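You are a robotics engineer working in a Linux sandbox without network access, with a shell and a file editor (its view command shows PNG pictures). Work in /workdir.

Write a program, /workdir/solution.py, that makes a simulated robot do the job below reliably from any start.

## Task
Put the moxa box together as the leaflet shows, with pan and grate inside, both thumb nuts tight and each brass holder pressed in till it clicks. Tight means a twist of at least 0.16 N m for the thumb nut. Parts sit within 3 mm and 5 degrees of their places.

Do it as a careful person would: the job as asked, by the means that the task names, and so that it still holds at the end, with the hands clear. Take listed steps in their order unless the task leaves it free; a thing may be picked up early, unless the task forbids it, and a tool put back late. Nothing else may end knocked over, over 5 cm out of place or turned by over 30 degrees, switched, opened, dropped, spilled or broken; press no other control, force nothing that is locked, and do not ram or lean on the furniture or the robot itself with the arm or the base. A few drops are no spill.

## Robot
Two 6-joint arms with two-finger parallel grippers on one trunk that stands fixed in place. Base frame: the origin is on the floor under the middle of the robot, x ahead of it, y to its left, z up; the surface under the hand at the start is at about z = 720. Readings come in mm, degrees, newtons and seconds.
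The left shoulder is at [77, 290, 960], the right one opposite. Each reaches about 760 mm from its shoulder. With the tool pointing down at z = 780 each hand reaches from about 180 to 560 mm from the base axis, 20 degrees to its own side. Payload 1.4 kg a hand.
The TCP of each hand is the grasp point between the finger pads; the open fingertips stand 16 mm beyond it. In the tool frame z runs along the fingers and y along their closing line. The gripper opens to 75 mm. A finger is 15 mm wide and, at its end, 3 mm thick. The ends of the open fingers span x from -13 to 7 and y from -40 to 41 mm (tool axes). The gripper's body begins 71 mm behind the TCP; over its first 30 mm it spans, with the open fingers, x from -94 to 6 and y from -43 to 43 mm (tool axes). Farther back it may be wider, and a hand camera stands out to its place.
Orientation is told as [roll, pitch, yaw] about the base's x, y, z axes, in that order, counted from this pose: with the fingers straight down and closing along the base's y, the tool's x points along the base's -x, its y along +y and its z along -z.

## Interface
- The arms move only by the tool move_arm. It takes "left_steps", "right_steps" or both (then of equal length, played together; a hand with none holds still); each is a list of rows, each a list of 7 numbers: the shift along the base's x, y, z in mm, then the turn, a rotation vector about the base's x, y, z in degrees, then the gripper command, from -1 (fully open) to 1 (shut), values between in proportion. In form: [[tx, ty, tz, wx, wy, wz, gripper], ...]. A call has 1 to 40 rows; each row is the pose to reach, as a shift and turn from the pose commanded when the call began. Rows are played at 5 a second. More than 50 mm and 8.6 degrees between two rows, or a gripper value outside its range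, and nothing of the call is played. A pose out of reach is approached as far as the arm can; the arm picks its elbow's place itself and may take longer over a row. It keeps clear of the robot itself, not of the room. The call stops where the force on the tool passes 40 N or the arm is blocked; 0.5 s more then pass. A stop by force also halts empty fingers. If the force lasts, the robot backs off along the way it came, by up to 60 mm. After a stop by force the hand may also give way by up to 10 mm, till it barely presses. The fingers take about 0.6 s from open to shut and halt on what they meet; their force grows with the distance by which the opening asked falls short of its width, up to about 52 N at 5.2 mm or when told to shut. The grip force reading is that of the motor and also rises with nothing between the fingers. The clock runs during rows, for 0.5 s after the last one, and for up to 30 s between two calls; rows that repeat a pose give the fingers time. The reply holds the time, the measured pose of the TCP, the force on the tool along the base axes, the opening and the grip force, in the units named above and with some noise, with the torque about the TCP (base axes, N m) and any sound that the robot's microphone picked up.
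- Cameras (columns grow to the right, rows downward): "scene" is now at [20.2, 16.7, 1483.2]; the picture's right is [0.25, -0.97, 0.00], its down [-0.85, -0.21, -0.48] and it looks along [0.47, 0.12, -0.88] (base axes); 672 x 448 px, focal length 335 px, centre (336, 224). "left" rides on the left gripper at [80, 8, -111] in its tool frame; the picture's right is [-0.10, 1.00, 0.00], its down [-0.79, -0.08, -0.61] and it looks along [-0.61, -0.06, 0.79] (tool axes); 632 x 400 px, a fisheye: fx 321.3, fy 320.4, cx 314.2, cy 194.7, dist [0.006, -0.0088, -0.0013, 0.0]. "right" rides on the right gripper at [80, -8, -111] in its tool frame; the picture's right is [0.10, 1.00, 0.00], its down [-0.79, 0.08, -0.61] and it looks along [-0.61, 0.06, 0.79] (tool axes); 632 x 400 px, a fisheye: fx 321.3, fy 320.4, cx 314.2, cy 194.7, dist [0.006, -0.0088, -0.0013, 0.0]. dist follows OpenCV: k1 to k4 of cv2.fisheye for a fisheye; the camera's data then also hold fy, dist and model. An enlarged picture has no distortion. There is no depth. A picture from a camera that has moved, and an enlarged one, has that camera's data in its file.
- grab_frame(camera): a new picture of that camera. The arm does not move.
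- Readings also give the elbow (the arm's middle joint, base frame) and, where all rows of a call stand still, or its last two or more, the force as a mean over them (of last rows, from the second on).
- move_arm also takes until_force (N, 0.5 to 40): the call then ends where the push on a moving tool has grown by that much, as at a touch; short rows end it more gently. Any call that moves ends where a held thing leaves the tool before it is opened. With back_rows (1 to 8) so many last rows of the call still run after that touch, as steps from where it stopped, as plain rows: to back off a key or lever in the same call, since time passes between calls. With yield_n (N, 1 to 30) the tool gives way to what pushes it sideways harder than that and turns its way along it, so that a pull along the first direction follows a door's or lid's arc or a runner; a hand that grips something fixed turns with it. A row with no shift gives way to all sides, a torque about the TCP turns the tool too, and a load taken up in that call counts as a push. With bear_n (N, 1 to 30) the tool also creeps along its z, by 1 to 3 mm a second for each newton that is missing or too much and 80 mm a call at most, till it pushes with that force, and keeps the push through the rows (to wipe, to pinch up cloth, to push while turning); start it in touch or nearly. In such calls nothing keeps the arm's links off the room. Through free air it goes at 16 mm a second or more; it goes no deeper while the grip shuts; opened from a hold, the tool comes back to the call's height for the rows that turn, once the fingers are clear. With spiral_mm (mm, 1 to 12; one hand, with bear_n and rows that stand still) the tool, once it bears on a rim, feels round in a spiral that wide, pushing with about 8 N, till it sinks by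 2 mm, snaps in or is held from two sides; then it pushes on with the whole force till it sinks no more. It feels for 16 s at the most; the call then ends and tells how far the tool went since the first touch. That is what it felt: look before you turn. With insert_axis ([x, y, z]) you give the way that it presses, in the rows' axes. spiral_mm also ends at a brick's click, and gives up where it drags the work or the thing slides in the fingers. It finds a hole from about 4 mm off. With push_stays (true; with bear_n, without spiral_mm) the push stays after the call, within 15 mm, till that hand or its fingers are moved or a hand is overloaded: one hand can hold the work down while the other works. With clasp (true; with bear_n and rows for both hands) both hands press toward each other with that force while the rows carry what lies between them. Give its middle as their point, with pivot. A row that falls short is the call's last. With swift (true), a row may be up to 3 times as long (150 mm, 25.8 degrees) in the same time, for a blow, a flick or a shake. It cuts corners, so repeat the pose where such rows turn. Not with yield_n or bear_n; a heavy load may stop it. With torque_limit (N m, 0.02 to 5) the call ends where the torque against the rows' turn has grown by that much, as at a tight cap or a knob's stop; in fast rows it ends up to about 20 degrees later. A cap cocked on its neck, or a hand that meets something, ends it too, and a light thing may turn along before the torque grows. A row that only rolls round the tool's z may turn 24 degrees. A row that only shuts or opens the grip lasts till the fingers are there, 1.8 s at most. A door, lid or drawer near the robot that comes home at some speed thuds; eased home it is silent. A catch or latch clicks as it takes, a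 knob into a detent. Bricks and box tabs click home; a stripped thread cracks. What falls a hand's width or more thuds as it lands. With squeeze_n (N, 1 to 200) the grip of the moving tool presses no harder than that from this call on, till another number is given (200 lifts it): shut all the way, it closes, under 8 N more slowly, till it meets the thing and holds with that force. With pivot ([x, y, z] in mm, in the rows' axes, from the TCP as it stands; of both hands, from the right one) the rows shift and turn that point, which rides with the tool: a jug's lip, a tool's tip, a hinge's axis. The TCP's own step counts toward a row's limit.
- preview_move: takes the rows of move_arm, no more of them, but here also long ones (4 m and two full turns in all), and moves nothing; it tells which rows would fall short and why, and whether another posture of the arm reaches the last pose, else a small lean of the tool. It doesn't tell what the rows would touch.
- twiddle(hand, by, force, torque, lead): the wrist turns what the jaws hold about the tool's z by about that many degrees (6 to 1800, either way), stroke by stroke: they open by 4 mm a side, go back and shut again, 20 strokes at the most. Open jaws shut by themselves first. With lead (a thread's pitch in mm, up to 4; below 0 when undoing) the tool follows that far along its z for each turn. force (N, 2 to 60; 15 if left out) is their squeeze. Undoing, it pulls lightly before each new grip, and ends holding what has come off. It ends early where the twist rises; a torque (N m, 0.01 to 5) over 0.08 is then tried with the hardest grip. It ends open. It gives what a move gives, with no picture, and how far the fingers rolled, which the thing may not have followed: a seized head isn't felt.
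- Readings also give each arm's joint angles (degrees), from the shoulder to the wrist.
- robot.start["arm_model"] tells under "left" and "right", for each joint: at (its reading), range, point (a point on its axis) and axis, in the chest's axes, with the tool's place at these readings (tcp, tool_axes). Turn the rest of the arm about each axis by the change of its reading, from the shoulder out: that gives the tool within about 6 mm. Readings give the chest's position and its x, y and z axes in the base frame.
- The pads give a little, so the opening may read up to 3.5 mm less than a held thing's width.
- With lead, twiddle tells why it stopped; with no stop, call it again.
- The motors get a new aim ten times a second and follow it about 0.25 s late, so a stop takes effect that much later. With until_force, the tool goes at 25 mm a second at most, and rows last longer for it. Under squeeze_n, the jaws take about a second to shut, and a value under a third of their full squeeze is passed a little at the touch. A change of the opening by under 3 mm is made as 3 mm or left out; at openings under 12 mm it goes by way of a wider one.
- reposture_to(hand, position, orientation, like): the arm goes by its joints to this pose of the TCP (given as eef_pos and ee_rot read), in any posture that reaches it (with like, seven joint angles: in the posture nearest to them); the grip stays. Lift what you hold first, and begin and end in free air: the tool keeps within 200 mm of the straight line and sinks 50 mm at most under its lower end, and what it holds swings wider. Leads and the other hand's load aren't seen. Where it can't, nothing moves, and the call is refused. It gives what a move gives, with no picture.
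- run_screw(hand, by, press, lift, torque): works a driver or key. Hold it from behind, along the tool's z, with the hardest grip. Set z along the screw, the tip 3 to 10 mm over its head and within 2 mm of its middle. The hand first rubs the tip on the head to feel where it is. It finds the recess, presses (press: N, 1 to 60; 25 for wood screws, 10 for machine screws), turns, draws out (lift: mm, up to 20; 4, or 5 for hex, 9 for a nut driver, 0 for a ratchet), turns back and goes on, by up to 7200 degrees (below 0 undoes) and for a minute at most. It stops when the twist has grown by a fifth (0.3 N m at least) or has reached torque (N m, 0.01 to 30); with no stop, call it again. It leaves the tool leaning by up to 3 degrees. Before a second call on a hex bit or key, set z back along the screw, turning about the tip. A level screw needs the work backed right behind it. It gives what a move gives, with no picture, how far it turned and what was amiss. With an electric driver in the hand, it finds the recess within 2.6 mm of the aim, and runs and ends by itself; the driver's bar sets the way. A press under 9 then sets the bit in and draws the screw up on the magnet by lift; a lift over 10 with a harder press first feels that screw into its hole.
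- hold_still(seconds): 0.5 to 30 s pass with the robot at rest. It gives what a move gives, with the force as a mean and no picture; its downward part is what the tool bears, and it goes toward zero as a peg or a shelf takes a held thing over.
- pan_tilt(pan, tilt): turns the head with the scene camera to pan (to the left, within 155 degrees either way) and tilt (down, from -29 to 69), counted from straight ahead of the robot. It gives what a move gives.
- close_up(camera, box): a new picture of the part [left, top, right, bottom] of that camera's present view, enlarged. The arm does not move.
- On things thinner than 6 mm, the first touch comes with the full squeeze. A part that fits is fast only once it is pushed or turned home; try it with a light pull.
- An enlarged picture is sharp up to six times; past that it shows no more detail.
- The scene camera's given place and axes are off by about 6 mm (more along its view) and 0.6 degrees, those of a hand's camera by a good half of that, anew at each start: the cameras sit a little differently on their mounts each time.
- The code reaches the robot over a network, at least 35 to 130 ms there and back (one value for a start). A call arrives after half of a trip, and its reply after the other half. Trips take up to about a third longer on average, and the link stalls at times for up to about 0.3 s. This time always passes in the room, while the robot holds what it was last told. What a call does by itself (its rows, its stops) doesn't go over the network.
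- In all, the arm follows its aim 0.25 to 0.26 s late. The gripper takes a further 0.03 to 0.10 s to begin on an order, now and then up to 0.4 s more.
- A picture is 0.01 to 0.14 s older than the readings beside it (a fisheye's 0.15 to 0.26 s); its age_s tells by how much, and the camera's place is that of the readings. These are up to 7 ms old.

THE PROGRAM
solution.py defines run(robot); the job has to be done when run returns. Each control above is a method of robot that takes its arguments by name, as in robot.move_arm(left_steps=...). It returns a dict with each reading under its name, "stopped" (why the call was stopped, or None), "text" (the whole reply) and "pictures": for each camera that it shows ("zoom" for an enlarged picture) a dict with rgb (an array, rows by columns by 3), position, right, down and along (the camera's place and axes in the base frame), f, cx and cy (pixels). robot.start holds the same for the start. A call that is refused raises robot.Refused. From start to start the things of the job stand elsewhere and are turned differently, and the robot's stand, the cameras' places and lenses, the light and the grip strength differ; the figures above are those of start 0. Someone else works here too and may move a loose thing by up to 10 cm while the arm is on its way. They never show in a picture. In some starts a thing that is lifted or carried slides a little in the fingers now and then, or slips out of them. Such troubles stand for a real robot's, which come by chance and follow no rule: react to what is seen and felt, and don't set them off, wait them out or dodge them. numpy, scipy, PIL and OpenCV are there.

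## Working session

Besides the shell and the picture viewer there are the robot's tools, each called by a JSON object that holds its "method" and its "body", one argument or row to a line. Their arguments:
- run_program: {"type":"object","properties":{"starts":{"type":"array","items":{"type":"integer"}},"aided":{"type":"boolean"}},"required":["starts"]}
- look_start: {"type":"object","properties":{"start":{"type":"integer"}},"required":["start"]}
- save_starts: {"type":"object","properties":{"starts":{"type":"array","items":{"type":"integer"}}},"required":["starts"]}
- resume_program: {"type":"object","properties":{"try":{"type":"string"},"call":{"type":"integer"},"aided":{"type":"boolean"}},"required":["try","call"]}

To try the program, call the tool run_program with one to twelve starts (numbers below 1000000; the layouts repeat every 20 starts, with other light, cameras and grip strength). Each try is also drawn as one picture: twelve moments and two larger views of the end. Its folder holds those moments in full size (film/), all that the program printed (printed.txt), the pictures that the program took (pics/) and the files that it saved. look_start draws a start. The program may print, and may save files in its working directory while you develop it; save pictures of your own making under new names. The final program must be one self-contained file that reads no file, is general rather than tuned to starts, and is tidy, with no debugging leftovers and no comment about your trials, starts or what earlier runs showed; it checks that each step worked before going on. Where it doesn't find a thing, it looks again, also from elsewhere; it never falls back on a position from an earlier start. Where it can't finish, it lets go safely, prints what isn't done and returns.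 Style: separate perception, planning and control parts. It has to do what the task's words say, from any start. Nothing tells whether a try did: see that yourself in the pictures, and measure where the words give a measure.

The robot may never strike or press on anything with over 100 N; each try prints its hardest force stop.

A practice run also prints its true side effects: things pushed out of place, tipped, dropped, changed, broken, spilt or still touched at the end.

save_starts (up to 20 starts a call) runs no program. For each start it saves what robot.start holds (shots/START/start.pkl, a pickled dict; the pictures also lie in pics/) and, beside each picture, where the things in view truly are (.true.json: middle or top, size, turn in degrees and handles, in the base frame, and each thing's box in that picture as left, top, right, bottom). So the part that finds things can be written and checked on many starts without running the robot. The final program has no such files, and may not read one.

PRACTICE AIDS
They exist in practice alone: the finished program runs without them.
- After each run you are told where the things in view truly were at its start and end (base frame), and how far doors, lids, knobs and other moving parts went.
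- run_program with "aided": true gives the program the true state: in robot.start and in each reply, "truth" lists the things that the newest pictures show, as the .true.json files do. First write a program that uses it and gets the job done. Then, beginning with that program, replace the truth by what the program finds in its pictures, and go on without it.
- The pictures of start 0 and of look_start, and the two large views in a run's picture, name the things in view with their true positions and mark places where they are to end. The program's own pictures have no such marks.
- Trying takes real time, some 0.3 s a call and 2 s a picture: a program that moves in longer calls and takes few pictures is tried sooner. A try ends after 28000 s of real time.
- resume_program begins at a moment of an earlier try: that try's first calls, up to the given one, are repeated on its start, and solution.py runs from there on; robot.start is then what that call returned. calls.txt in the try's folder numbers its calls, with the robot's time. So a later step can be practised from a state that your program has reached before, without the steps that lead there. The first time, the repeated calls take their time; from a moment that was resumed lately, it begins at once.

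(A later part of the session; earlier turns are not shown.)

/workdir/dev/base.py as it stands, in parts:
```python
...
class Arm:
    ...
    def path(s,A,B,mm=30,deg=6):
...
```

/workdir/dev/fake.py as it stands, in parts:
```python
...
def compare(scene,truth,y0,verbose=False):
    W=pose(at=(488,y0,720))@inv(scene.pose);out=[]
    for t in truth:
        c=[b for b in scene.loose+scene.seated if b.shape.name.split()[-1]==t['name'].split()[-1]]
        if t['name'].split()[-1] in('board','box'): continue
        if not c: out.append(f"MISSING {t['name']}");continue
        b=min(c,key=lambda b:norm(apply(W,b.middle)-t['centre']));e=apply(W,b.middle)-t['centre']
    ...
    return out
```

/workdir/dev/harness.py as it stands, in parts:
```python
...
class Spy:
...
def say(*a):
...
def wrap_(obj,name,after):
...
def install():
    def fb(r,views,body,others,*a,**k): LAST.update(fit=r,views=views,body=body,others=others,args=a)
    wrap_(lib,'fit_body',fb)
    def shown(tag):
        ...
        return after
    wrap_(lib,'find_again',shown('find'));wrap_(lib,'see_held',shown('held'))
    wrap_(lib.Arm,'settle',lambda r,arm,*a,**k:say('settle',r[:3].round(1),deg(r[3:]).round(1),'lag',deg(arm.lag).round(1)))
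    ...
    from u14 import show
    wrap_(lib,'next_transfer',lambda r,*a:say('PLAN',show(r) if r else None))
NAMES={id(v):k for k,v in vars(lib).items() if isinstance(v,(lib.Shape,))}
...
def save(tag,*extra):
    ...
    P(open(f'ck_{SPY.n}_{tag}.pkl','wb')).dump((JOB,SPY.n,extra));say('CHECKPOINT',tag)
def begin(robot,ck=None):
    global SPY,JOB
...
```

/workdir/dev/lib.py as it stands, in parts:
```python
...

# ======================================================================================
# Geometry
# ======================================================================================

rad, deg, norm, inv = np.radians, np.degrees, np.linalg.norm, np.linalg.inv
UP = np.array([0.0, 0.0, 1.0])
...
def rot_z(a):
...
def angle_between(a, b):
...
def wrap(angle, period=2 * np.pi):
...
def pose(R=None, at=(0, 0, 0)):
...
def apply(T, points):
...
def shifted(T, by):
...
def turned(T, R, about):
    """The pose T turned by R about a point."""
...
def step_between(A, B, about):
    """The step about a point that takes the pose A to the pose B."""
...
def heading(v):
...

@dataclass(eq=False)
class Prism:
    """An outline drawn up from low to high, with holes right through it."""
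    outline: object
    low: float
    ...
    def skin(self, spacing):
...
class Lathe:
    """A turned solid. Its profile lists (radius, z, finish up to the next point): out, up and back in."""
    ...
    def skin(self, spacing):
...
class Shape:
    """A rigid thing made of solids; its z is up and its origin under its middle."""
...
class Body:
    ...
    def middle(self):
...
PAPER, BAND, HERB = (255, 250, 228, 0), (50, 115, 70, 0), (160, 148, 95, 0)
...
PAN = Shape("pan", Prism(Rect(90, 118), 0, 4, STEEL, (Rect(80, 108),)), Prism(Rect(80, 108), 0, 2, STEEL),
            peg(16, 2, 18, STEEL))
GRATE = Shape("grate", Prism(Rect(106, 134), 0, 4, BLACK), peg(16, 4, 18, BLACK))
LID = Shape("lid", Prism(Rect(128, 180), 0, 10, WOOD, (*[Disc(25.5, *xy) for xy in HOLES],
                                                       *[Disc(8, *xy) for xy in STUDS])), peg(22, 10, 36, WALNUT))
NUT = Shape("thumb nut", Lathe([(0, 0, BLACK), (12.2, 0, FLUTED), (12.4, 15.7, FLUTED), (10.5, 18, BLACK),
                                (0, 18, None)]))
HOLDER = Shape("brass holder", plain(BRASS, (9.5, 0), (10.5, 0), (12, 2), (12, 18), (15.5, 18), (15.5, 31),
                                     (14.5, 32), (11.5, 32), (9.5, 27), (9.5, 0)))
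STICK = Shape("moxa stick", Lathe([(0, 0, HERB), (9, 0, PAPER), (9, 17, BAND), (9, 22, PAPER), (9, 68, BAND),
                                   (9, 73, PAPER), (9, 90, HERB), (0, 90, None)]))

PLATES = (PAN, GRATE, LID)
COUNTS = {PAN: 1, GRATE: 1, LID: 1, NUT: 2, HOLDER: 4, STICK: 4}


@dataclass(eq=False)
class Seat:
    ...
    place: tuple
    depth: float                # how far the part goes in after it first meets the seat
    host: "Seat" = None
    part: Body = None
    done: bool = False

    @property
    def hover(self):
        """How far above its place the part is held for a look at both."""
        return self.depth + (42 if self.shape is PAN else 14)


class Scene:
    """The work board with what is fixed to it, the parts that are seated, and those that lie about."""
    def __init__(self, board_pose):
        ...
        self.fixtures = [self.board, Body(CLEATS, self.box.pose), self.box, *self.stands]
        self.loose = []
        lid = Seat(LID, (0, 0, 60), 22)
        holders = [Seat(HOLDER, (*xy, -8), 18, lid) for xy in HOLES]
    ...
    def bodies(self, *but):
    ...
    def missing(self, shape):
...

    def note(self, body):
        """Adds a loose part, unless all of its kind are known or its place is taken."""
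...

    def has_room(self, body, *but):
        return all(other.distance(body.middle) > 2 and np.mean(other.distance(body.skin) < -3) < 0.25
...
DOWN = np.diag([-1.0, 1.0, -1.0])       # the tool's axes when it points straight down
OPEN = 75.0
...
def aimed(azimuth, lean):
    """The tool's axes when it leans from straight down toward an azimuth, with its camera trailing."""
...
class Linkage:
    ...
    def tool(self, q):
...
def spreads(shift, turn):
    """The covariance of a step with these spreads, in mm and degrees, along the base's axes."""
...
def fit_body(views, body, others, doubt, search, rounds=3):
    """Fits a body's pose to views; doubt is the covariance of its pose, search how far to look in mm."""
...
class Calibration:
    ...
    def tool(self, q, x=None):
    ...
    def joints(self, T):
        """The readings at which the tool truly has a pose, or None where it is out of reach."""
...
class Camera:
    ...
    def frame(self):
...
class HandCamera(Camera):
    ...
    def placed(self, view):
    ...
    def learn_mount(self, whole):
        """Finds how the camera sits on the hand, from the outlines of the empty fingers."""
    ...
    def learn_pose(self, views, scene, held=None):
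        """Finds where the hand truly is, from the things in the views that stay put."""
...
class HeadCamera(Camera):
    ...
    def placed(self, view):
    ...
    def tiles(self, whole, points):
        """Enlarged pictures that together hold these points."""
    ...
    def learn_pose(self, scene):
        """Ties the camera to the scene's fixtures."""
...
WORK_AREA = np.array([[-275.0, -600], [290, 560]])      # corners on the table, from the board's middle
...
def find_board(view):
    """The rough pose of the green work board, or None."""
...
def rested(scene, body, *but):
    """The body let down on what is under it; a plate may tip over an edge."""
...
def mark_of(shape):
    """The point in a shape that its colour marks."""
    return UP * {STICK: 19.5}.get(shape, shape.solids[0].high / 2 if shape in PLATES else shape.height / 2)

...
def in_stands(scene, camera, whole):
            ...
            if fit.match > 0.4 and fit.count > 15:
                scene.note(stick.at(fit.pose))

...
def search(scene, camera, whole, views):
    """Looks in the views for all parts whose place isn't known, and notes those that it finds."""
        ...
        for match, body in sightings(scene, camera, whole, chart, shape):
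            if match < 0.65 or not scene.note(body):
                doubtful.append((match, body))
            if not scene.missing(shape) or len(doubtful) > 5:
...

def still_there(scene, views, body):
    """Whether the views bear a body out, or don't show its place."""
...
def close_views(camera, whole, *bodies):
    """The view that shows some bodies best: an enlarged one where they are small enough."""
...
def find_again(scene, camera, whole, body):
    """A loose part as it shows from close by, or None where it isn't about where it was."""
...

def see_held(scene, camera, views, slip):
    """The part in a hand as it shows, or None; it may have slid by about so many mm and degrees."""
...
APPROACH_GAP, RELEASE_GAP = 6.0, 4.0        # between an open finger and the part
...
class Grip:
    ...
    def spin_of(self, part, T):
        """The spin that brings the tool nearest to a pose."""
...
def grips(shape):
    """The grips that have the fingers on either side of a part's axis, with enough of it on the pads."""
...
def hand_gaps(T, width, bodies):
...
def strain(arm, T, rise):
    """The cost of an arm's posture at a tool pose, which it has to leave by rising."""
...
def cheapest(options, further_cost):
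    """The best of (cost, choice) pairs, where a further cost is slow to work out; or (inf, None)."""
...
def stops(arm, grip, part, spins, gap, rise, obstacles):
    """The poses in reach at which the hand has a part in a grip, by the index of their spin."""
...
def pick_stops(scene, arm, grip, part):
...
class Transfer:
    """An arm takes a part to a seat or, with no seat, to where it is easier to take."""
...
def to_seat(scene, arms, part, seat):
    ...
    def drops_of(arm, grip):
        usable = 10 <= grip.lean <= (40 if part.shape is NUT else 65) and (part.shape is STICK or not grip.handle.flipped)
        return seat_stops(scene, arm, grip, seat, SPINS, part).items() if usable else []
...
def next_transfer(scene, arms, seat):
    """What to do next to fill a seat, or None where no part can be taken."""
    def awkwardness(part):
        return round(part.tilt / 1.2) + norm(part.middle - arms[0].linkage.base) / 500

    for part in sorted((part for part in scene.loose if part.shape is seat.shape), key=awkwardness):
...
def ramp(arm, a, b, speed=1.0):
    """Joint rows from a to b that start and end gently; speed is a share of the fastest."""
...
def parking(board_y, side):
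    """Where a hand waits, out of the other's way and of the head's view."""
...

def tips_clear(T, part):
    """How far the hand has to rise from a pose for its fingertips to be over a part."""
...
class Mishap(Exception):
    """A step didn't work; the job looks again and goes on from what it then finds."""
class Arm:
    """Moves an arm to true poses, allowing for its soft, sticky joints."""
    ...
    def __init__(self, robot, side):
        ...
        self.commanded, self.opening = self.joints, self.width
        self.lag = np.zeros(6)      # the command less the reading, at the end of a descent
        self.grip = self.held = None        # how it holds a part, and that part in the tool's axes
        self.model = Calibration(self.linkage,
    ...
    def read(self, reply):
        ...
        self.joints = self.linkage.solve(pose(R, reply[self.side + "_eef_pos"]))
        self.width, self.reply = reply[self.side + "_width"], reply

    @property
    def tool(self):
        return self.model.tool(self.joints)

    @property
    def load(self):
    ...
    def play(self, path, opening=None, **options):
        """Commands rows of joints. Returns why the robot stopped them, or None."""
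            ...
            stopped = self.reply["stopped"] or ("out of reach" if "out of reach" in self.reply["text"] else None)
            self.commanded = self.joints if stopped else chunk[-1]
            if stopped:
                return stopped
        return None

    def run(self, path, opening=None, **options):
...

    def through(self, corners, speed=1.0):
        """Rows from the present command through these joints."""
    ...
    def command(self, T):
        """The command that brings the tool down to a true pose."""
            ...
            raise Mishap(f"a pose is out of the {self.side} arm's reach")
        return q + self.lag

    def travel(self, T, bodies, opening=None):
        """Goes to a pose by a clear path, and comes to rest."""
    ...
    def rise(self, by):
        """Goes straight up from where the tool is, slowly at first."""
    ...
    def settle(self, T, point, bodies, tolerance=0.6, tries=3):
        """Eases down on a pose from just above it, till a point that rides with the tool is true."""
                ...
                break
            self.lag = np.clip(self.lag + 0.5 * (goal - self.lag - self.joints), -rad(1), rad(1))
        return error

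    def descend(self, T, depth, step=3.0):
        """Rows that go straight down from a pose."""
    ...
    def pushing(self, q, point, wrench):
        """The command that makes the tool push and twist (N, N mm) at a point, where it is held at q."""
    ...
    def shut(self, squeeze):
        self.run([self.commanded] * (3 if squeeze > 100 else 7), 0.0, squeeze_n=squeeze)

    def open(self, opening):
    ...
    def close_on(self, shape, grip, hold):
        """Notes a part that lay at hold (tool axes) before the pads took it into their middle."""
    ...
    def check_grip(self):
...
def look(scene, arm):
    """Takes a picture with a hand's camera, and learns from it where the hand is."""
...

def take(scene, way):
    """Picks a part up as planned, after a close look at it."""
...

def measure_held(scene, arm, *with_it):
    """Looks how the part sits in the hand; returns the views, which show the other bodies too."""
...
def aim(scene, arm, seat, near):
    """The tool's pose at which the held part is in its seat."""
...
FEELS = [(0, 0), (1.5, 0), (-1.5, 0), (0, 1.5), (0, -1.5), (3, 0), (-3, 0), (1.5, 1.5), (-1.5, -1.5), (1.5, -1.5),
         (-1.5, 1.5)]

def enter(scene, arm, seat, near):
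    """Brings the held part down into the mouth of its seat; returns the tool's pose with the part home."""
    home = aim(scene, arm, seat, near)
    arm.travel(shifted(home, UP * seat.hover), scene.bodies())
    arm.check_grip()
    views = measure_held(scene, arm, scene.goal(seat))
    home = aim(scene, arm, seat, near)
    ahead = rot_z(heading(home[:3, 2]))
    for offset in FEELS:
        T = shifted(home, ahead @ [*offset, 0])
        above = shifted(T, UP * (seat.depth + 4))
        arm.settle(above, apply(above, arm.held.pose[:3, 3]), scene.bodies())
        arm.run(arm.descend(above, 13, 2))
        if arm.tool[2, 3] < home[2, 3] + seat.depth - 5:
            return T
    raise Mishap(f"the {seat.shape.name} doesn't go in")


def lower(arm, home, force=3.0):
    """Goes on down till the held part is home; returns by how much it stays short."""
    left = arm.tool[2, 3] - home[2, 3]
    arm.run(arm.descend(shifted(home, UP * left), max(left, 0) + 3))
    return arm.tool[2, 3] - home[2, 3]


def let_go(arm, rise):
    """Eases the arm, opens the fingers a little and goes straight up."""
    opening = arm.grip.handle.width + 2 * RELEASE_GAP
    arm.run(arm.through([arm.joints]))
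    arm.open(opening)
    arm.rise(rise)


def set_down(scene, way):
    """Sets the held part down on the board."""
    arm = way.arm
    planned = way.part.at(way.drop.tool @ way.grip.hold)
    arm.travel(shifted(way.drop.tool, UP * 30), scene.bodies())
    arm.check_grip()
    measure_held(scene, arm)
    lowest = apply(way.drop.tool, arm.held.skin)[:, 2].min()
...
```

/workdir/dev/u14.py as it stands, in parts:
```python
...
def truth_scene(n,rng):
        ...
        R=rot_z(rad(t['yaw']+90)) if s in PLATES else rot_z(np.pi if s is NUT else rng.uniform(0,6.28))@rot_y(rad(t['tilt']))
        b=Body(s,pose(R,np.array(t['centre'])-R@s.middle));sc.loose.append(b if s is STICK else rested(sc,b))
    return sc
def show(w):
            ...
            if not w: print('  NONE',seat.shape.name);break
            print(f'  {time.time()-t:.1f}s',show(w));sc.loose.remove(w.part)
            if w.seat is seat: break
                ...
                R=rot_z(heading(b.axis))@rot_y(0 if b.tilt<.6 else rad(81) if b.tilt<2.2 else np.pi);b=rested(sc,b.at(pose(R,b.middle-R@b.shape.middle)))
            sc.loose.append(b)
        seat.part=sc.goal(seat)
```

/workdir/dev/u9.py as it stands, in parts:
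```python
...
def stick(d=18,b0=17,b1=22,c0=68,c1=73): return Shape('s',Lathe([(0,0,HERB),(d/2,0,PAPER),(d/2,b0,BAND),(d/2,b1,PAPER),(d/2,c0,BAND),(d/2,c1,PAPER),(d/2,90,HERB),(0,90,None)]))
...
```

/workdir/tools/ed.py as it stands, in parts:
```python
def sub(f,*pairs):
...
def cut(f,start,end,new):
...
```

```bash
cd /workdir && cat > /tmp/e.py <<'E'
import sys; sys.path.insert(0,'/workdir/tools')
from ed import *
cut('src/20_kit.py','STICK = Shape(','PLATES = ','''STICK = Shape("moxa stick", Lathe([(0, 0, HERB), (8, 0, HERB), (9, 1.3, PAPER), (9, 15.3, BAND), (9, 20.5, PAPER),
                                   (9, 69.5, BAND), (9, 74.7, PAPER), (9, 88.7, HERB), (8, 90, HERB), (0, 90, None)]))

''')
sub('src/20_kit.py','STICK: 4}\n','STICK: 4}\nWEIGHTS = {PAN: 0.5, GRATE: 0.9, LID: 1.5, NUT: 0.1, HOLDER: 0.7, STICK: 0.1}\n',
'''    depth: float                # how far the part goes in after it first meets the seat
''','''    depth: float                # how far over its place the part is when it first meets the seat
''','''    part: Body = None
    done: bool = False
''','''    part: Body = None
    done: bool = False          # a nut has also to be tight, and a holder to have clicked

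    @property
    def proud(self):
        """How far over its place the part stops when it is only set in."""
        return {NUT: 6.0, HOLDER: 1.0}.get(self.shape, 0.0)
''','''        self.loose = []
''','''        self.loose = {}             # each part, and how well it was seen
        self.phantoms = []          # what passed for a part from afar, but not from close by
''')
cut('src/20_kit.py','    def note(','    def has_room','''    def note(self, body, match):
        """Adds a loose part, unless all of its kind are known, or its place is taken or has deceived before."""
        deceived = sum(b.shape is body.shape and norm(b.middle - body.middle) < 15 for b in self.phantoms)
        if self.missing(body.shape) and self.has_room(body) and deceived < (3 if match > SURE else 1):
            self.loose[body] = match
        return body in self.loose

''')
sub('src/20_kit.py','''

@dataclass(eq=False)
class Seat:''','''SURE, CONFIRMED = 0.65, 2.0     # how well a part was seen: clearly from afar, and from close by


@dataclass(eq=False)
class Seat:''')
sub('src/40_survey.py','{STICK: 19.5}','{STICK: 18}','scene.note(stick.at(fit.pose))','scene.note(stick.at(fit.pose), fit.match)',
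'if match < 0.65 or not scene.note(body):','if match < SURE or not scene.note(body, match):','                scene.note(body)\n','                scene.note(body, match)\n')
cut('src/40_survey.py','def still_there(',None,'''def still_there(scene, views, body, least):
    """Whether the views bear a body out, or don't show its place."""
    fit = fit_body(views, body, scene.bodies(body), spreads(1, 1.5), 3, 2)
    return fit.match > least or fit.count < 8


def survey(scene, head):
    """Brings the list of loose parts up to date with the head's camera."""
    whole = head.frame()
    corners = apply(scene.pose, list(itertools.product(*WORK_AREA.T, [0])))
    views = head.tiles(whole, corners)
    scene.loose = {body: match for body, match in scene.loose.items()
                   if match > SURE and still_there(scene, views, body, 0.25 if match == CONFIRMED else 0.4)}
    search(scene, head, whole, views)
''')
sub('src/45_inspect.py','''def see_held(''','''def see_seated(scene, camera, whole, body):
    """A part that was left in a seat as it shows, or None."""
    fit = fit_body(close_views(camera, whole, body), body, scene.bodies(body), spreads([1, 1, 3], 1.5), 6)
    return body.at(fit.pose) if fit.match > 0.4 and fit.count > 15 else None


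def see_held(''')
sub('src/50_planning.py','''10 <= grip.lean <= (40 if part.shape is NUT else 65) and''','''grip.lean >= 10 and''',
'''        return round(part.tilt / 1.2) + norm(part.middle - arms[0].linkage.base) / 500
''','''        return 4 * (scene.loose[part] < SURE) + round(part.tilt / 1.2) + norm(part.middle - arms[0].linkage.base) / 500
''','''

# ======================================================================================
# Planning: paths''','''

def to_finish(scene, arms, seat):
    """The best way to take hold of a part that is in its seat, or None."""
    options = [(grip.cost + stop.cost, Transfer(arm, seat.part, grip, stop, stop, seat))
               for arm, grip in itertools.product(arms, grips(seat.shape)) if grip.lean >= 10 and not grip.handle.flipped
               for stop in pick_stops(scene, arm, grip, seat.part).values()]
    return cheapest(options, Transfer.crowding)[1]


def to_turn(scene, arms, seat):
    """The hold on a nut from which the hand can turn it farthest, clockwise, and that angle; or (None, 0)."""
    nut, pace = scene.goal(seat), rad(7.5)
    nut, spins, best = nut.at(shifted(nut.pose, UP * 1.5)), np.arange(np.pi, -np.pi, -pace), (0, None, 0)
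    for arm, grip in itertools.product(arms, grips(NUT)):
        if 15 <= grip.lean <= 45 and not grip.handle.flipped:
            found = stops(arm, grip, nut, spins, APPROACH_GAP, 50, scene.bodies(seat.part))
            free = [k for k, stop in found.items() if stop.cost < 2.3 and stop.crowding < 2.5]
            run = max(np.split(free, np.flatnonzero(np.diff(free) > 1) + 1), key=len)
            run = run[max(0, len(run) - 21) // 2:][:21]
            merit = len(run) - 8 * grip.cost
            if len(run) > 4 and merit > best[0]:
                best = (merit, Transfer(arm, nut, grip, found[run[0]], found[run[-1]], seat), pace * (len(run) - 1))
    return best[1:]


# ======================================================================================
# Planning: paths''')
sub('src/60_control.py','''        self.lag = np.zeros(6)      # the command less the reading, at the end of a descent
''','''        self.adrift = False         # a stop leaves the robot's command unknown by some millimetres
        self.lag = np.zeros(6)      # the command less the reading, at the end of a descent
        self.sounds = ""
''','''reply[self.side + "_width"], reply
''','''reply[self.side + "_width"], reply

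    def twist(self, about):
        """The torque with which the tool turns something clockwise about an upright axis, in N m."""
        force, torque = self.reply[self.side + "_contact_force"], self.reply[self.side + "_wrist_torque"]
        return torque[2] + np.cross(self.tool[:3, 3] - about, force)[2] / 1000
''','''            self.commanded = self.joints if stopped else chunk[-1]
            if stopped:
''','''            self.commanded = self.joints if stopped else chunk[-1]
            self.sounds += str(self.reply.get("heard") or "")
            if stopped:
                self.adrift = True
''','''    def through(''','''    def resume(self):
        """After a stop, and in free air: gives the robot a command that is known again."""
        if self.adrift:
            T = self.linkage.tool(self.commanded)
            angles = Rotation.from_matrix(T[:3, :3] @ DOWN).as_euler("xyz", degrees=True)
            try:
                self.read(self.robot.reposture_to(hand=self.side, position=T[:3, 3].tolist(),
                                                  orientation=angles.tolist(),
                                                  like=self.reply[self.side + "_joint angles"]))
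                self.adrift = False
            except self.robot.Refused:
                self.commanded = self.joints

    def through(''','''        return q + self.lag
''','''        if self.held:
            q = self.pushing(q, apply(T, self.held.middle), np.r_[WEIGHTS[self.held.shape] * UP, 0, 0, 0])
        return q + self.lag
''','''            self.lag = np.clip(self.lag + 0.5 * (goal - self.lag - self.joints), -rad(1), rad(1))
''','''            miss = self.model.joints(T) - self.joints
            self.lag = np.clip(self.lag + miss - 0.5 * miss.clip(-rad(0.4), rad(0.4)), -rad(3), rad(3))
''','''self.run([self.commanded] * (3 if squeeze > 100 else 7), 0.0''','''self.run([self.commanded] * (3 if squeeze > 100 else 6), 0.0''')
cut('src/65_skills.py','def take(','def measure_held(','''def close_in(scene, arm, T, clear):
    """Brings the open fingers down on either side of a part, from some height over a pose."""
    above = shifted(T, UP * clear)
    arm.settle(above, above[:3, 3], scene.bodies(), 1.0)
    arm.run([*arm.descend(above, clear, 4), arm.command(T)])
    miss = arm.tool[:3, 3] - T[:3, 3]
    if norm(miss[:2]) > 4 or miss[2] > 5:
        raise Mishap(f"the {arm.side} fingers met something on their way down")
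    if abs(miss[2]) > 1.5:
        arm.run([arm.command(shifted(T, -UP * miss[2]))] * 2)


def hover(scene, way):
    """Goes to where the hand's camera sees a part and the open fingers are over it; returns the picture."""
    way.arm.travel(shifted(way.pick.tool, UP * (tips_clear(way.pick.tool, way.part) + 28)), scene.bodies(), way.pick.width)
    return look(scene, way.arm)


def take(scene, way):
    """Picks a loose part up as planned, after a close look at it. Returns the tool's pose at the pick."""
    arm, grip = way.arm, way.grip
    part = find_again(scene, arm.camera, hover(scene, way), way.part)
    del scene.loose[way.part]
    if not part:
        scene.phantoms.append(way.part)
        raise Mishap(f"the {way.part.shape.name} isn't where it was")
    scene.loose[part] = CONFIRMED
    T = grip.tool(part, grip.spin_of(part, way.pick.tool))
    change = step_between(way.pick.tool, T, T[:3, 3])
    if norm(change[:3]) > 12 or norm(change[3:]) > rad(15) or hand_gaps(T, way.pick.width, scene.bodies()).min() < 0:
        raise Mishap(f"the {part.shape.name} lies otherwise than it seemed")
    close_in(scene, arm, T, tips_clear(T, part))
    hold = inv(arm.tool) @ part.pose
    del scene.loose[part]
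    arm.shut(grip.handle.squeeze)
    arm.close_on(part.shape, grip, hold)
    return T


''')
cut('src/65_skills.py','def enter(',None,'''def enter(scene, arm, seat, near):
    """Brings the held part down into the mouth of its seat; returns the tool's pose with the part home."""
    arm.travel(shifted(aim(scene, arm, seat, near), UP * seat.hover), scene.bodies())
    arm.check_grip()
    for k, offset in enumerate(FEELS):
        if k % 3 == 0:
            if k:
                arm.rise(15)
            measure_held(scene, arm, scene.goal(seat))
        home = aim(scene, arm, seat, near)
        home = shifted(home, rot_z(heading(home[:3, 2])) @ [*offset, 0])
        above = shifted(home, UP * (seat.depth + 4))
        arm.settle(above, apply(above, arm.held.pose[:3, 3]), scene.bodies())
        if lower(arm, shifted(home, UP * seat.proud)) < 2.5:
            arm.check_grip()
            return home
        arm.rise(above[2, 3] + 6 - arm.tool[2, 3])
        arm.check_grip()
    raise Mishap(f"the {seat.shape.name} doesn't go in")


def lower(arm, T):
    """Goes straight down to a pose, in short stages, till the held part rests; returns how far short it stays."""
    aimed_at = arm.tool[2, 3] - T[2, 3]
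    while aimed_at > -6:
        stage = min(13, aimed_at + 6)
        arm.run(arm.descend(shifted(T, UP * aimed_at), stage, 2.2))
        aimed_at -= stage
        if arm.tool[2, 3] - T[2, 3] > aimed_at + 9:
            break
    return arm.tool[2, 3] - T[2, 3]


def let_go(arm, width, rise):
    """Eases the arm, opens the fingers a little from a width and goes straight up."""
    arm.run(arm.through([arm.joints]))
    arm.open(width + 2 * RELEASE_GAP)
    arm.rise(rise)


def set_down(scene, arm, T):
    """Leaves the held part on what is under it, with the tool about at a pose."""
    arm.travel(shifted(T, UP * (55 if arm.held.shape is STICK else 30)), scene.bodies())
    above = shifted(T, UP * 8)
    arm.settle(above, above[:3, 3], scene.bodies(), 2.0, 2)
    lower(arm, T)
    let_go(arm, arm.grip.handle.width, max(tips_clear(arm.tool, arm.load), 15) + 25)


def stage(scene, way):
    """Sets the held part down on the board, from where it is easier to take."""
    arm, planned = way.arm, way.part.at(way.drop.tool @ way.grip.hold)
    arm.travel(shifted(way.drop.tool, UP * 30), scene.bodies())
    arm.check_grip()
    measure_held(scene, arm)
    lowest = apply(way.drop.tool, arm.held.skin)[:, 2].min()
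    set_down(scene, arm, shifted(way.drop.tool, UP * (planned.skin[:, 2].min() - lowest)))


# ======================================================================================
# Control: pressing a holder in, and tightening a nut
# ======================================================================================

PRESSES = (21, 26, 30)
LIGHT_SQUEEZE = 17              # the pads then slip on a nut before its thread comes to harm
SEATED_TWIST, LEAST_TWIST, FIRM_TWIST = 0.13, 0.24, 0.30        # N m


def press(arm, point):
    """Presses the holder in the fingers straight down, harder each time; returns whether it clicked."""
    rest = arm.joints
    for force in PRESSES:
        if "snap" not in arm.sounds and "click" not in arm.sounds:
            hard = arm.pushing(rest, point, np.r_[-force * UP, 0, 0, 0])
            arm.run([*arm.through([hard], 0.6), hard, hard, *ramp(arm, hard, rest, 0.8)])
    return "snap" in arm.sounds or "click" in arm.sounds


def round_nut(way, angles, push=0.0):
    """Rows that turn the hand clockwise about a nut's axis, by these angles from where a stroke begins."""
    arm, about = way.arm, way.part.middle
    return [arm.pushing(arm.command(turned(way.pick.tool, rot_z(-angle), about)), about, np.r_[-push * UP, 0, 0, 0])
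            for angle in angles]


def twist_firmly(way, sweep):
    """Twists a nut in small steps with the full grip. Returns whether it is tight, and how far the hand turned."""
    most = 0.0
    way.arm.shut(200)
    for angle in np.arange(rad(3), min(sweep, rad(45)), rad(3)):
        way.arm.run(round_nut(way, [angle] * 4))
        most = max(most, way.arm.twist(way.part.middle))
        if most > FIRM_TWIST or angle > rad(14) and most < 0.09:
            break
    return most > LEAST_TWIST, angle


def tighten(way, sweep):
    """Runs a nut down its stud, stroke by stroke, and tightens it; the open fingers are round it."""
    arm, so_far, seated = way.arm, 0.0, False
    while so_far < rad(3300):
        if seated or so_far > rad(2300):
            tight, angle = twist_firmly(way, sweep)
            if tight:
                return
        else:
            angle = 0.0
        arm.shut(LIGHT_SQUEEZE)
        if not -4.5 < arm.width - way.grip.handle.width < 2.5:
            raise Mishap("the thumb nut isn't between the fingers")
        stroke = np.linspace(angle, sweep, 2 + int((sweep - angle) / rad(7.5)))
        seated = arm.play(round_nut(way, stroke, 2.0), torque_limit=SEATED_TWIST)
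        if seated and "torque" not in seated:
            raise Mishap(f"the {arm.side} arm was stopped: {seated}")
        angle = wrap(way.grip.spin_of(way.part, way.pick.tool) - way.grip.spin_of(way.part, arm.tool))
        so_far += max(angle, rad(40))
        back = round_nut(way, np.linspace(angle, 0, 2 + int(abs(angle) / rad(7.5))))
        arm.run([*arm.through(back[:1]), back[0], *back, back[-1]], way.pick.width)
    raise Mishap("the thumb nut doesn't come tight")
''')
sub('src/65_skills.py','''        if seated or so_far > rad(2300):
            tight, angle = twist_firmly(way, sweep)
            if tight:
                return
        else:
            angle = 0.0
''','''        tight, angle = twist_firmly(way, sweep) if seated or so_far > rad(2300) else (False, 0.0)
        if tight:
            return
''')
E
python3 /tmp/e.py
cat > src/70_job.py <<'E'


# ======================================================================================
# The job
# ======================================================================================

TRIES = 12                      # for each seat; a part that has to be turned over takes a few


class Job:
    """Fills the seats in the leaflet's order; after each step or mishap it looks, and plans anew."""

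    def __init__(self, robot):
        self.robot = robot
        self.arms = [Arm(robot, side) for side in ("left", "right")]
        self.head = HeadCamera(robot, self.arms)
        self.scene = None

    def park(self):
        """Takes the hands out of the way."""
        for arm in self.arms:
            T = parking(self.scene.pose[1, 3] if self.scene else 120.0, arm.side)
            if norm(arm.tool[:3, 3] - T[:3, 3]) > 40:
                arm.travel(T, self.scene.bodies() if self.scene else [])
            arm.resume()

    def find_scene(self):
        """Finds the board with the head's camera."""
        self.park()
        for pan, tilt in ((9, 57), (9, 50), (20, 57), (-2, 57), (9, 64)):
            self.robot.pan_tilt(pan=pan, tilt=tilt)
            board = find_board(self.head.frame())
            if board is not None:
                self.scene = Scene(board)
                self.park()
                self.robot.pan_tilt(pan=float(0.8 * deg(heading(board[:3, 3] - [0, 20, 0]))), tilt=57)
                if self.head.learn_pose(self.scene):
                    return
        self.scene = None
        raise Mishap("the work board doesn't show")

    def get_bearings(self):
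        """Finds the things, and where the cameras and hands truly are."""
        self.find_scene()
        survey(self.scene, self.head)
        for arm in self.arms:
            side = arm.linkage.outward
            for y, azimuth, lean, opening in ((130, 40, 30, 45), (40, 10, 15, 23)):
                at = (410, self.scene.pose[1, 3] + side * y - 130 * (side < 0), 930)
                arm.travel(pose(aimed(rad(-side * azimuth), rad(lean)), at), self.scene.bodies(), opening)
                whole = arm.camera.frame()
                arm.camera.learn_mount(whole)
                arm.camera.learn_pose([arm.camera.placed(whole)], self.scene)
            self.park()

    def look_around(self, shape):
        """Looks for a part with the hands' cameras, also where the head can't see."""
        for arm in self.arms:
            for T in lookouts(self.scene, arm):
                arm.travel(T, self.scene.bodies(), OPEN)
                whole = look(self.scene, arm)
                search(self.scene, arm.camera, whole, [whole])
                if any(part.shape is shape and match > SURE for part, match in self.scene.loose.items()):
                    return self.park()
            self.park()

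    def fetch(self, seat):
        """Brings a part to a seat, or a step nearer to it."""
        scene = self.scene
        survey(scene, self.head)
        if not any(part.shape is seat.shape and match > SURE for part, match in scene.loose.items()):
            self.look_around(seat.shape)
        way = next_transfer(scene, self.arms, seat)
        if not way:
            raise Mishap(f"no {seat.shape.name} is found where a hand can take it")
        picked_at = take(scene, way)
        try:
            way.arm.rise(45)
            way.arm.check_grip()
            self.insert(way) if way.seat else stage(scene, way)
        except Mishap:
            if way.arm.held and way.arm.width > 5:
                way.arm.rise(40)
                set_down(scene, way.arm, picked_at)
            raise

    def insert(self, way):
        """Sets the held part into its seat, lets go and looks that it is there."""
        scene, arm, seat = self.scene, way.arm, way.seat
        arm.sounds = ""
        enter(scene, arm, seat, way.drop.tool)
        seat.part, arm.held = scene.goal(seat), None
        clicked = seat.shape is HOLDER and press(arm, seat.part.middle)
        let_go(arm, way.grip.handle.width, tips_clear(arm.tool, seat.part) + seat.proud + 25)
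        if seat in scene.seats:
            self.check(arm, seat, 0 if clicked else seat.proud)
            seat.done = clicked or not seat.proud

    def check(self, arm, seat, proud):
        """Looks at a part in its seat; where it shows to be amiss, it counts as loose again."""
        goal = self.scene.goal(seat)
        seat.part = goal.at(shifted(goal.pose, UP * proud))
        seen = see_seated(self.scene, arm.camera, look(self.scene, arm), seat.part)
        if seen and (norm(seen.middle - seat.part.middle) > 4 or angle_between(seen.axis, goal.axis) > rad(6)):
            seat.part = None
            self.scene.note(seen, CONFIRMED)
            raise Mishap(f"the {seat.shape.name} doesn't sit right")
        if seen and seat.shape is LID:
            seat.part = goal.at(pose(rot_z(heading(seen.pose[:, 0])), (*seen.pose[:2, 3], goal.pose[2, 3])))

    def finish(self, seat):
        """Tightens a nut, or presses a holder, that is in its seat."""
        scene = self.scene
        way, sweep = to_turn(scene, self.arms, seat) if seat.shape is NUT else (to_finish(scene, self.arms, seat), 0)
        if not way:
            raise Mishap(f"no hand can work on the {seat.shape.name}")
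        arm = way.arm
        if any(other is not arm and other.tool[2, 3] < 980 for other in self.arms):
            self.park()
        hover(scene, way)
        close_in(scene, arm, way.pick.tool, tips_clear(way.pick.tool, seat.part))
        if seat.shape is NUT:
            tighten(way, sweep)
        else:
            arm.shut(way.grip.handle.squeeze)
            if not press(arm, seat.part.middle):
                raise Mishap("the brass holder doesn't click")
        let_go(arm, way.grip.handle.width, tips_clear(arm.tool, seat.part) + 25)
        self.check(arm, seat, 0)
        seat.done = True

    def withdraw(self):
        """After a mishap: lets go, and takes the hands up and away."""
        for arm in self.arms:
            for _ in range(3):
                try:
                    if arm.tool[2, 3] < 980:
                        let_go(arm, arm.width if arm.opening < 1 else arm.opening - 2 * RELEASE_GAP, 55)
                    break
                except Mishap as mishap:
                    print(mishap)
        self.park()

    def fill(self, seat):
        """Works on a seat till it is done, or the tries are used up."""
        amiss = False
        for _ in range(TRIES):
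            try:
                if amiss:
                    self.withdraw()
                amiss = False
                self.finish(seat) if seat.part else self.fetch(seat)
                if seat.done or not seat.part:
                    self.park()
            except Mishap as mishap:
                print(mishap)
                amiss = True
            if seat.done and not amiss:
                return True
        return False

    def work(self):
        self.get_bearings()
        all(self.fill(seat) for seat in self.scene.seats)


def run(robot):
    job = Job(robot)
    try:
        job.work()
        job.withdraw()
    except Mishap as mishap:
        print(mishap)
    left = [seat.shape.name for seat in job.scene.seats if not seat.done] if job.scene else ["everything"]
    print("Not done: " + ", ".join(left) if left else "The moxa box is put together.")
E
cat > /tmp/e.py <<'E'
import sys; sys.path.insert(0,'/workdir/tools')
from ed import *
sub('src/50_planning.py','''def tips_clear(''','''def lookouts(scene, arm):
    """Poses from which a hand's camera sees its side of the table, and past the box."""
    side = arm.linkage.outward
    poses = [pose(aimed(rad(side * azimuth), rad(lean)), apply(scene.pose, (x, side * y - 100 * (side < 0), 230)))
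             for x, y, azimuth, lean in ((-60, 250, 0, 35), (-110, 40, -15, 20), (90, 170, -25, 50), (90, 50, -10, 45))]
    return [T for T in poses if strain(arm, T, 0) < np.inf]


def tips_clear(''')
sub('dev/harness.py',"wrap_(lib,'see_held',shown('held'))","wrap_(lib,'see_held',shown('held'));wrap_(lib,'see_seated',shown('seated'))",
"""    wrap_(lib,'next_transfer',""","""    lib.print=lambda *a:say('MISHAP',*a)
    wrap_(lib,'lower',lambda r,arm,T:say('lower short',round(r,1)))
    wrap_(lib,'press',lambda r,arm,p:say('press',r,arm.width))
    wrap_(lib,'twist_firmly',lambda r,way,sw:say('firm',r[0],round(deg(r[1])),round(way.arm.twist(way.part.middle),2)))
    wrap_(lib,'to_turn',lambda r,*a:say('TURN',r[0] and show(r[0]),round(deg(r[1]))))
    wrap_(lib,'survey',lambda r,sc,h:say('survey',len(sc.loose),[f'{b.shape.name[-4:]}{b.middle[:2].round()}t{deg(b.tilt):.0f}:{m:.2f}' for b,m in sc.loose.items() if m<lib.SURE]))
    wrap_(lib.Job,'fill',lambda r,job,seat:(say('FILLED' if r else 'GAVE UP',seat.shape.name),save(str(job.scene.seats.index(seat)))))
    wrap_(lib,'next_transfer',""",
"""def begin(""","""def whole(robot,ck=None,first=0,last=99):
    job,_=begin(robot,ck)
    try:
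        if not ck: job.get_bearings();save('b')
        all(job.fill(s) for s in job.scene.seats[first:last] if not s.done);job.withdraw()
        say('RESULT',[int(s.done) for s in job.scene.seats])
    except Exception: say('CRASH',traceback.format_exc())
    print(' '*1400)
def begin(""")
sub('dev/u14.py','sc.loose.append(b if s is STICK else rested(sc,b))','sc.loose[b if s is STICK else rested(sc,b)]=1.','sc.loose.remove(w.part)','sc.loose.pop(w.part)','sc.loose.append(b)','sc.loose[b]=1.')
sub('dev/fake.py','scene.loose+scene.seated','[*scene.loose,*scene.seated]')
E
python3 /tmp/e.py && python3 tools/build.py && python3 -m pyflakes dev/lib.py 2>&1 | head; cat > solution.py <<'E'
import sys; sys.path.insert(0,'/workdir/dev')
import harness as H
def run(robot): H.whole(robot)
E
python3 dev/u14.py 0 4 | cut -c1-150
```

```text
python3.13: No module named pyflakes
start 0 150.0 13
  1.8s l pan [388. 340.] t0 g0.2 pick az-0 ln20 c0.0+0.6 -> seat az-0 ln20 c0.0+0.4 bend49
  2.3s l grate [393. 500.] t0 g0.3 pick az-0 ln20 c0.0+0.6 -> seat az-0 ln20 c0.0+0.5 bend48
  1.7s l lid [543. 400.] t0 g0.0 pick az-0 ln25 c0.0+0.3 -> seat az-0 ln25 c0.0+0.5 bend55
  1.7s l mb nut [419. 130.] t0 g0.1 pick az-30 ln25 c0.0+0.7 -> seat az-30 ln25 c0.0+0.9 bend42
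  0.3s r mb nut [319. 183.] t87 g0.5 pick az180 ln-17 c1.8+0.7 -> seat az45 ln70 c0.0+1.0 bend36
  4.2s l holder [458.  60.] t0 g0.3 pick az-30 ln30 c0.0+0.2 -> seat az-15 ln30 c0.0+1.0 bend46
  1.4s l holder [591. -44.] t0 g0.3 pick az-30 ln50 c0.0+0.2 -> seat az-30 ln50 c0.0+1.0 bend85
  0.8s l holder [299. -14.] t81 g0.5 pick az-147 ln-18 c0.3+0.4 -> seat az-45 ln70 c0.1+1.0 bend114
  8.1s r holder [ 358. -338.] t180 g0.7 pick az67 ln-30 c0.1+0.4 -> board az60 ln42 c3.8+0.5 bend40
  2.6s l holder [368. 270.] t81 g0.3 pick az60 ln-31 c0.1+0.2 -> seat az-15 ln50 c0.0+1.0 bend100
  3.0s l  stick [478. -55.] t0 g0.1 pick az-45 ln35 c0.0+0.3 -> seat az-15 ln35 c0.0+0.5 bend52
  1.8s l  stick [ 478. -118.] t0 g0.1 pick az-45 ln35 c0.0+0.3 -> seat az-15 ln35 c0.0+0.5 bend61
  1.6s l  stick [ 478. -181.] t0 g0.2 pick az-45 ln45 c0.0+0.3 -> seat az-15 ln45 c0.0+0.5 bend98
  2.6s r  stick [ 478. -244.] t0 g0.2 pick az15 ln45 c0.0+0.3 -> seat az45 ln45 c0.0+0.5 bend47
start 4 50.0 13
  2.1s l pan [388. 240.] t0 g0.2 pick az-15 ln25 c0.0+0.6 -> seat az-15 ln25 c0.0+0.4 bend41
  0.8s l grate [393. 400.] t0 g0.3 pick az-15 ln25 c0.1+0.6 -> seat az-15 ln25 c0.0+0.5 bend40
  0.6s l lid [543. 300.] t0 g0.1 pick az-15 ln30 c0.0+0.3 -> seat az-15 ln30 c0.0+0.5 bend49
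  2.1s r mb nut [362.  12.] t0 g0.2 pick az45 ln35 c0.0+0.7 -> seat az30 ln35 c0.0+0.9 bend56
  1.5s l mb nut [432.  63.] t0 g0.1 pick az-30 ln25 c0.0+0.7 -> seat az-15 ln25 c0.0+0.9 bend53
  2.0s l holder [ 378. -279.] t0 g0.3 pick az-60 ln50 c0.0+0.2 -> seat az-30 ln50 c0.0+1.0 bend66
  19.7s r holder [ 534. -243.] t0 g0.1 pick az-0 ln20 c0.0+0.3 -> board az30 ln20 c0.2+0.5 bend77
  4.7s l holder [398.  20.] t0 g0.3 pick az-45 ln30 c0.0+0.2 -> seat az-15 ln30 c0.0+1.0 bend42
  1.6s r holder [ 348. -375.] t0 g0.4 pick az45 ln40 c0.3+0.2 -> seat az45 ln40 c0.0+1.0 bend47
  4.9s l holder [ 261. -279.] t180 g0.3 pick az-75 ln50 c0.0+0.4 -> board az-90 ln-35 c3.8+0.5 bend90
  1.4s l holder [368. 260.] t81 g0.3 pick az90 ln-31 c0.2+0.2 -> seat az-30 ln50 c0.0+1.0 bend86
  1.3s l  stick [ 478. -155.] t0 g0.2 pick az-45 ln45 c0.0+0.3 -> seat az-30 ln45 c0.0+0.5 bend54
  0.9s l  stick [ 478. -218.] t0 g0.3 pick az-45 ln50 c0.0+0.3 -> seat az-15 ln50 c0.0+0.5 bend75
  0.7s r  stick [ 478. -281.] t0 g0.2 pick az-0 ln45 c0.0+0.3 -> seat az45 ln45 c0.0+0.5 bend54
  0.9s r  stick [ 478. -344.] t0 g0.1 pick az-0 ln30 c0.0+0.3 -> seat az30 ln30 c0.0+0.5 bend43
```

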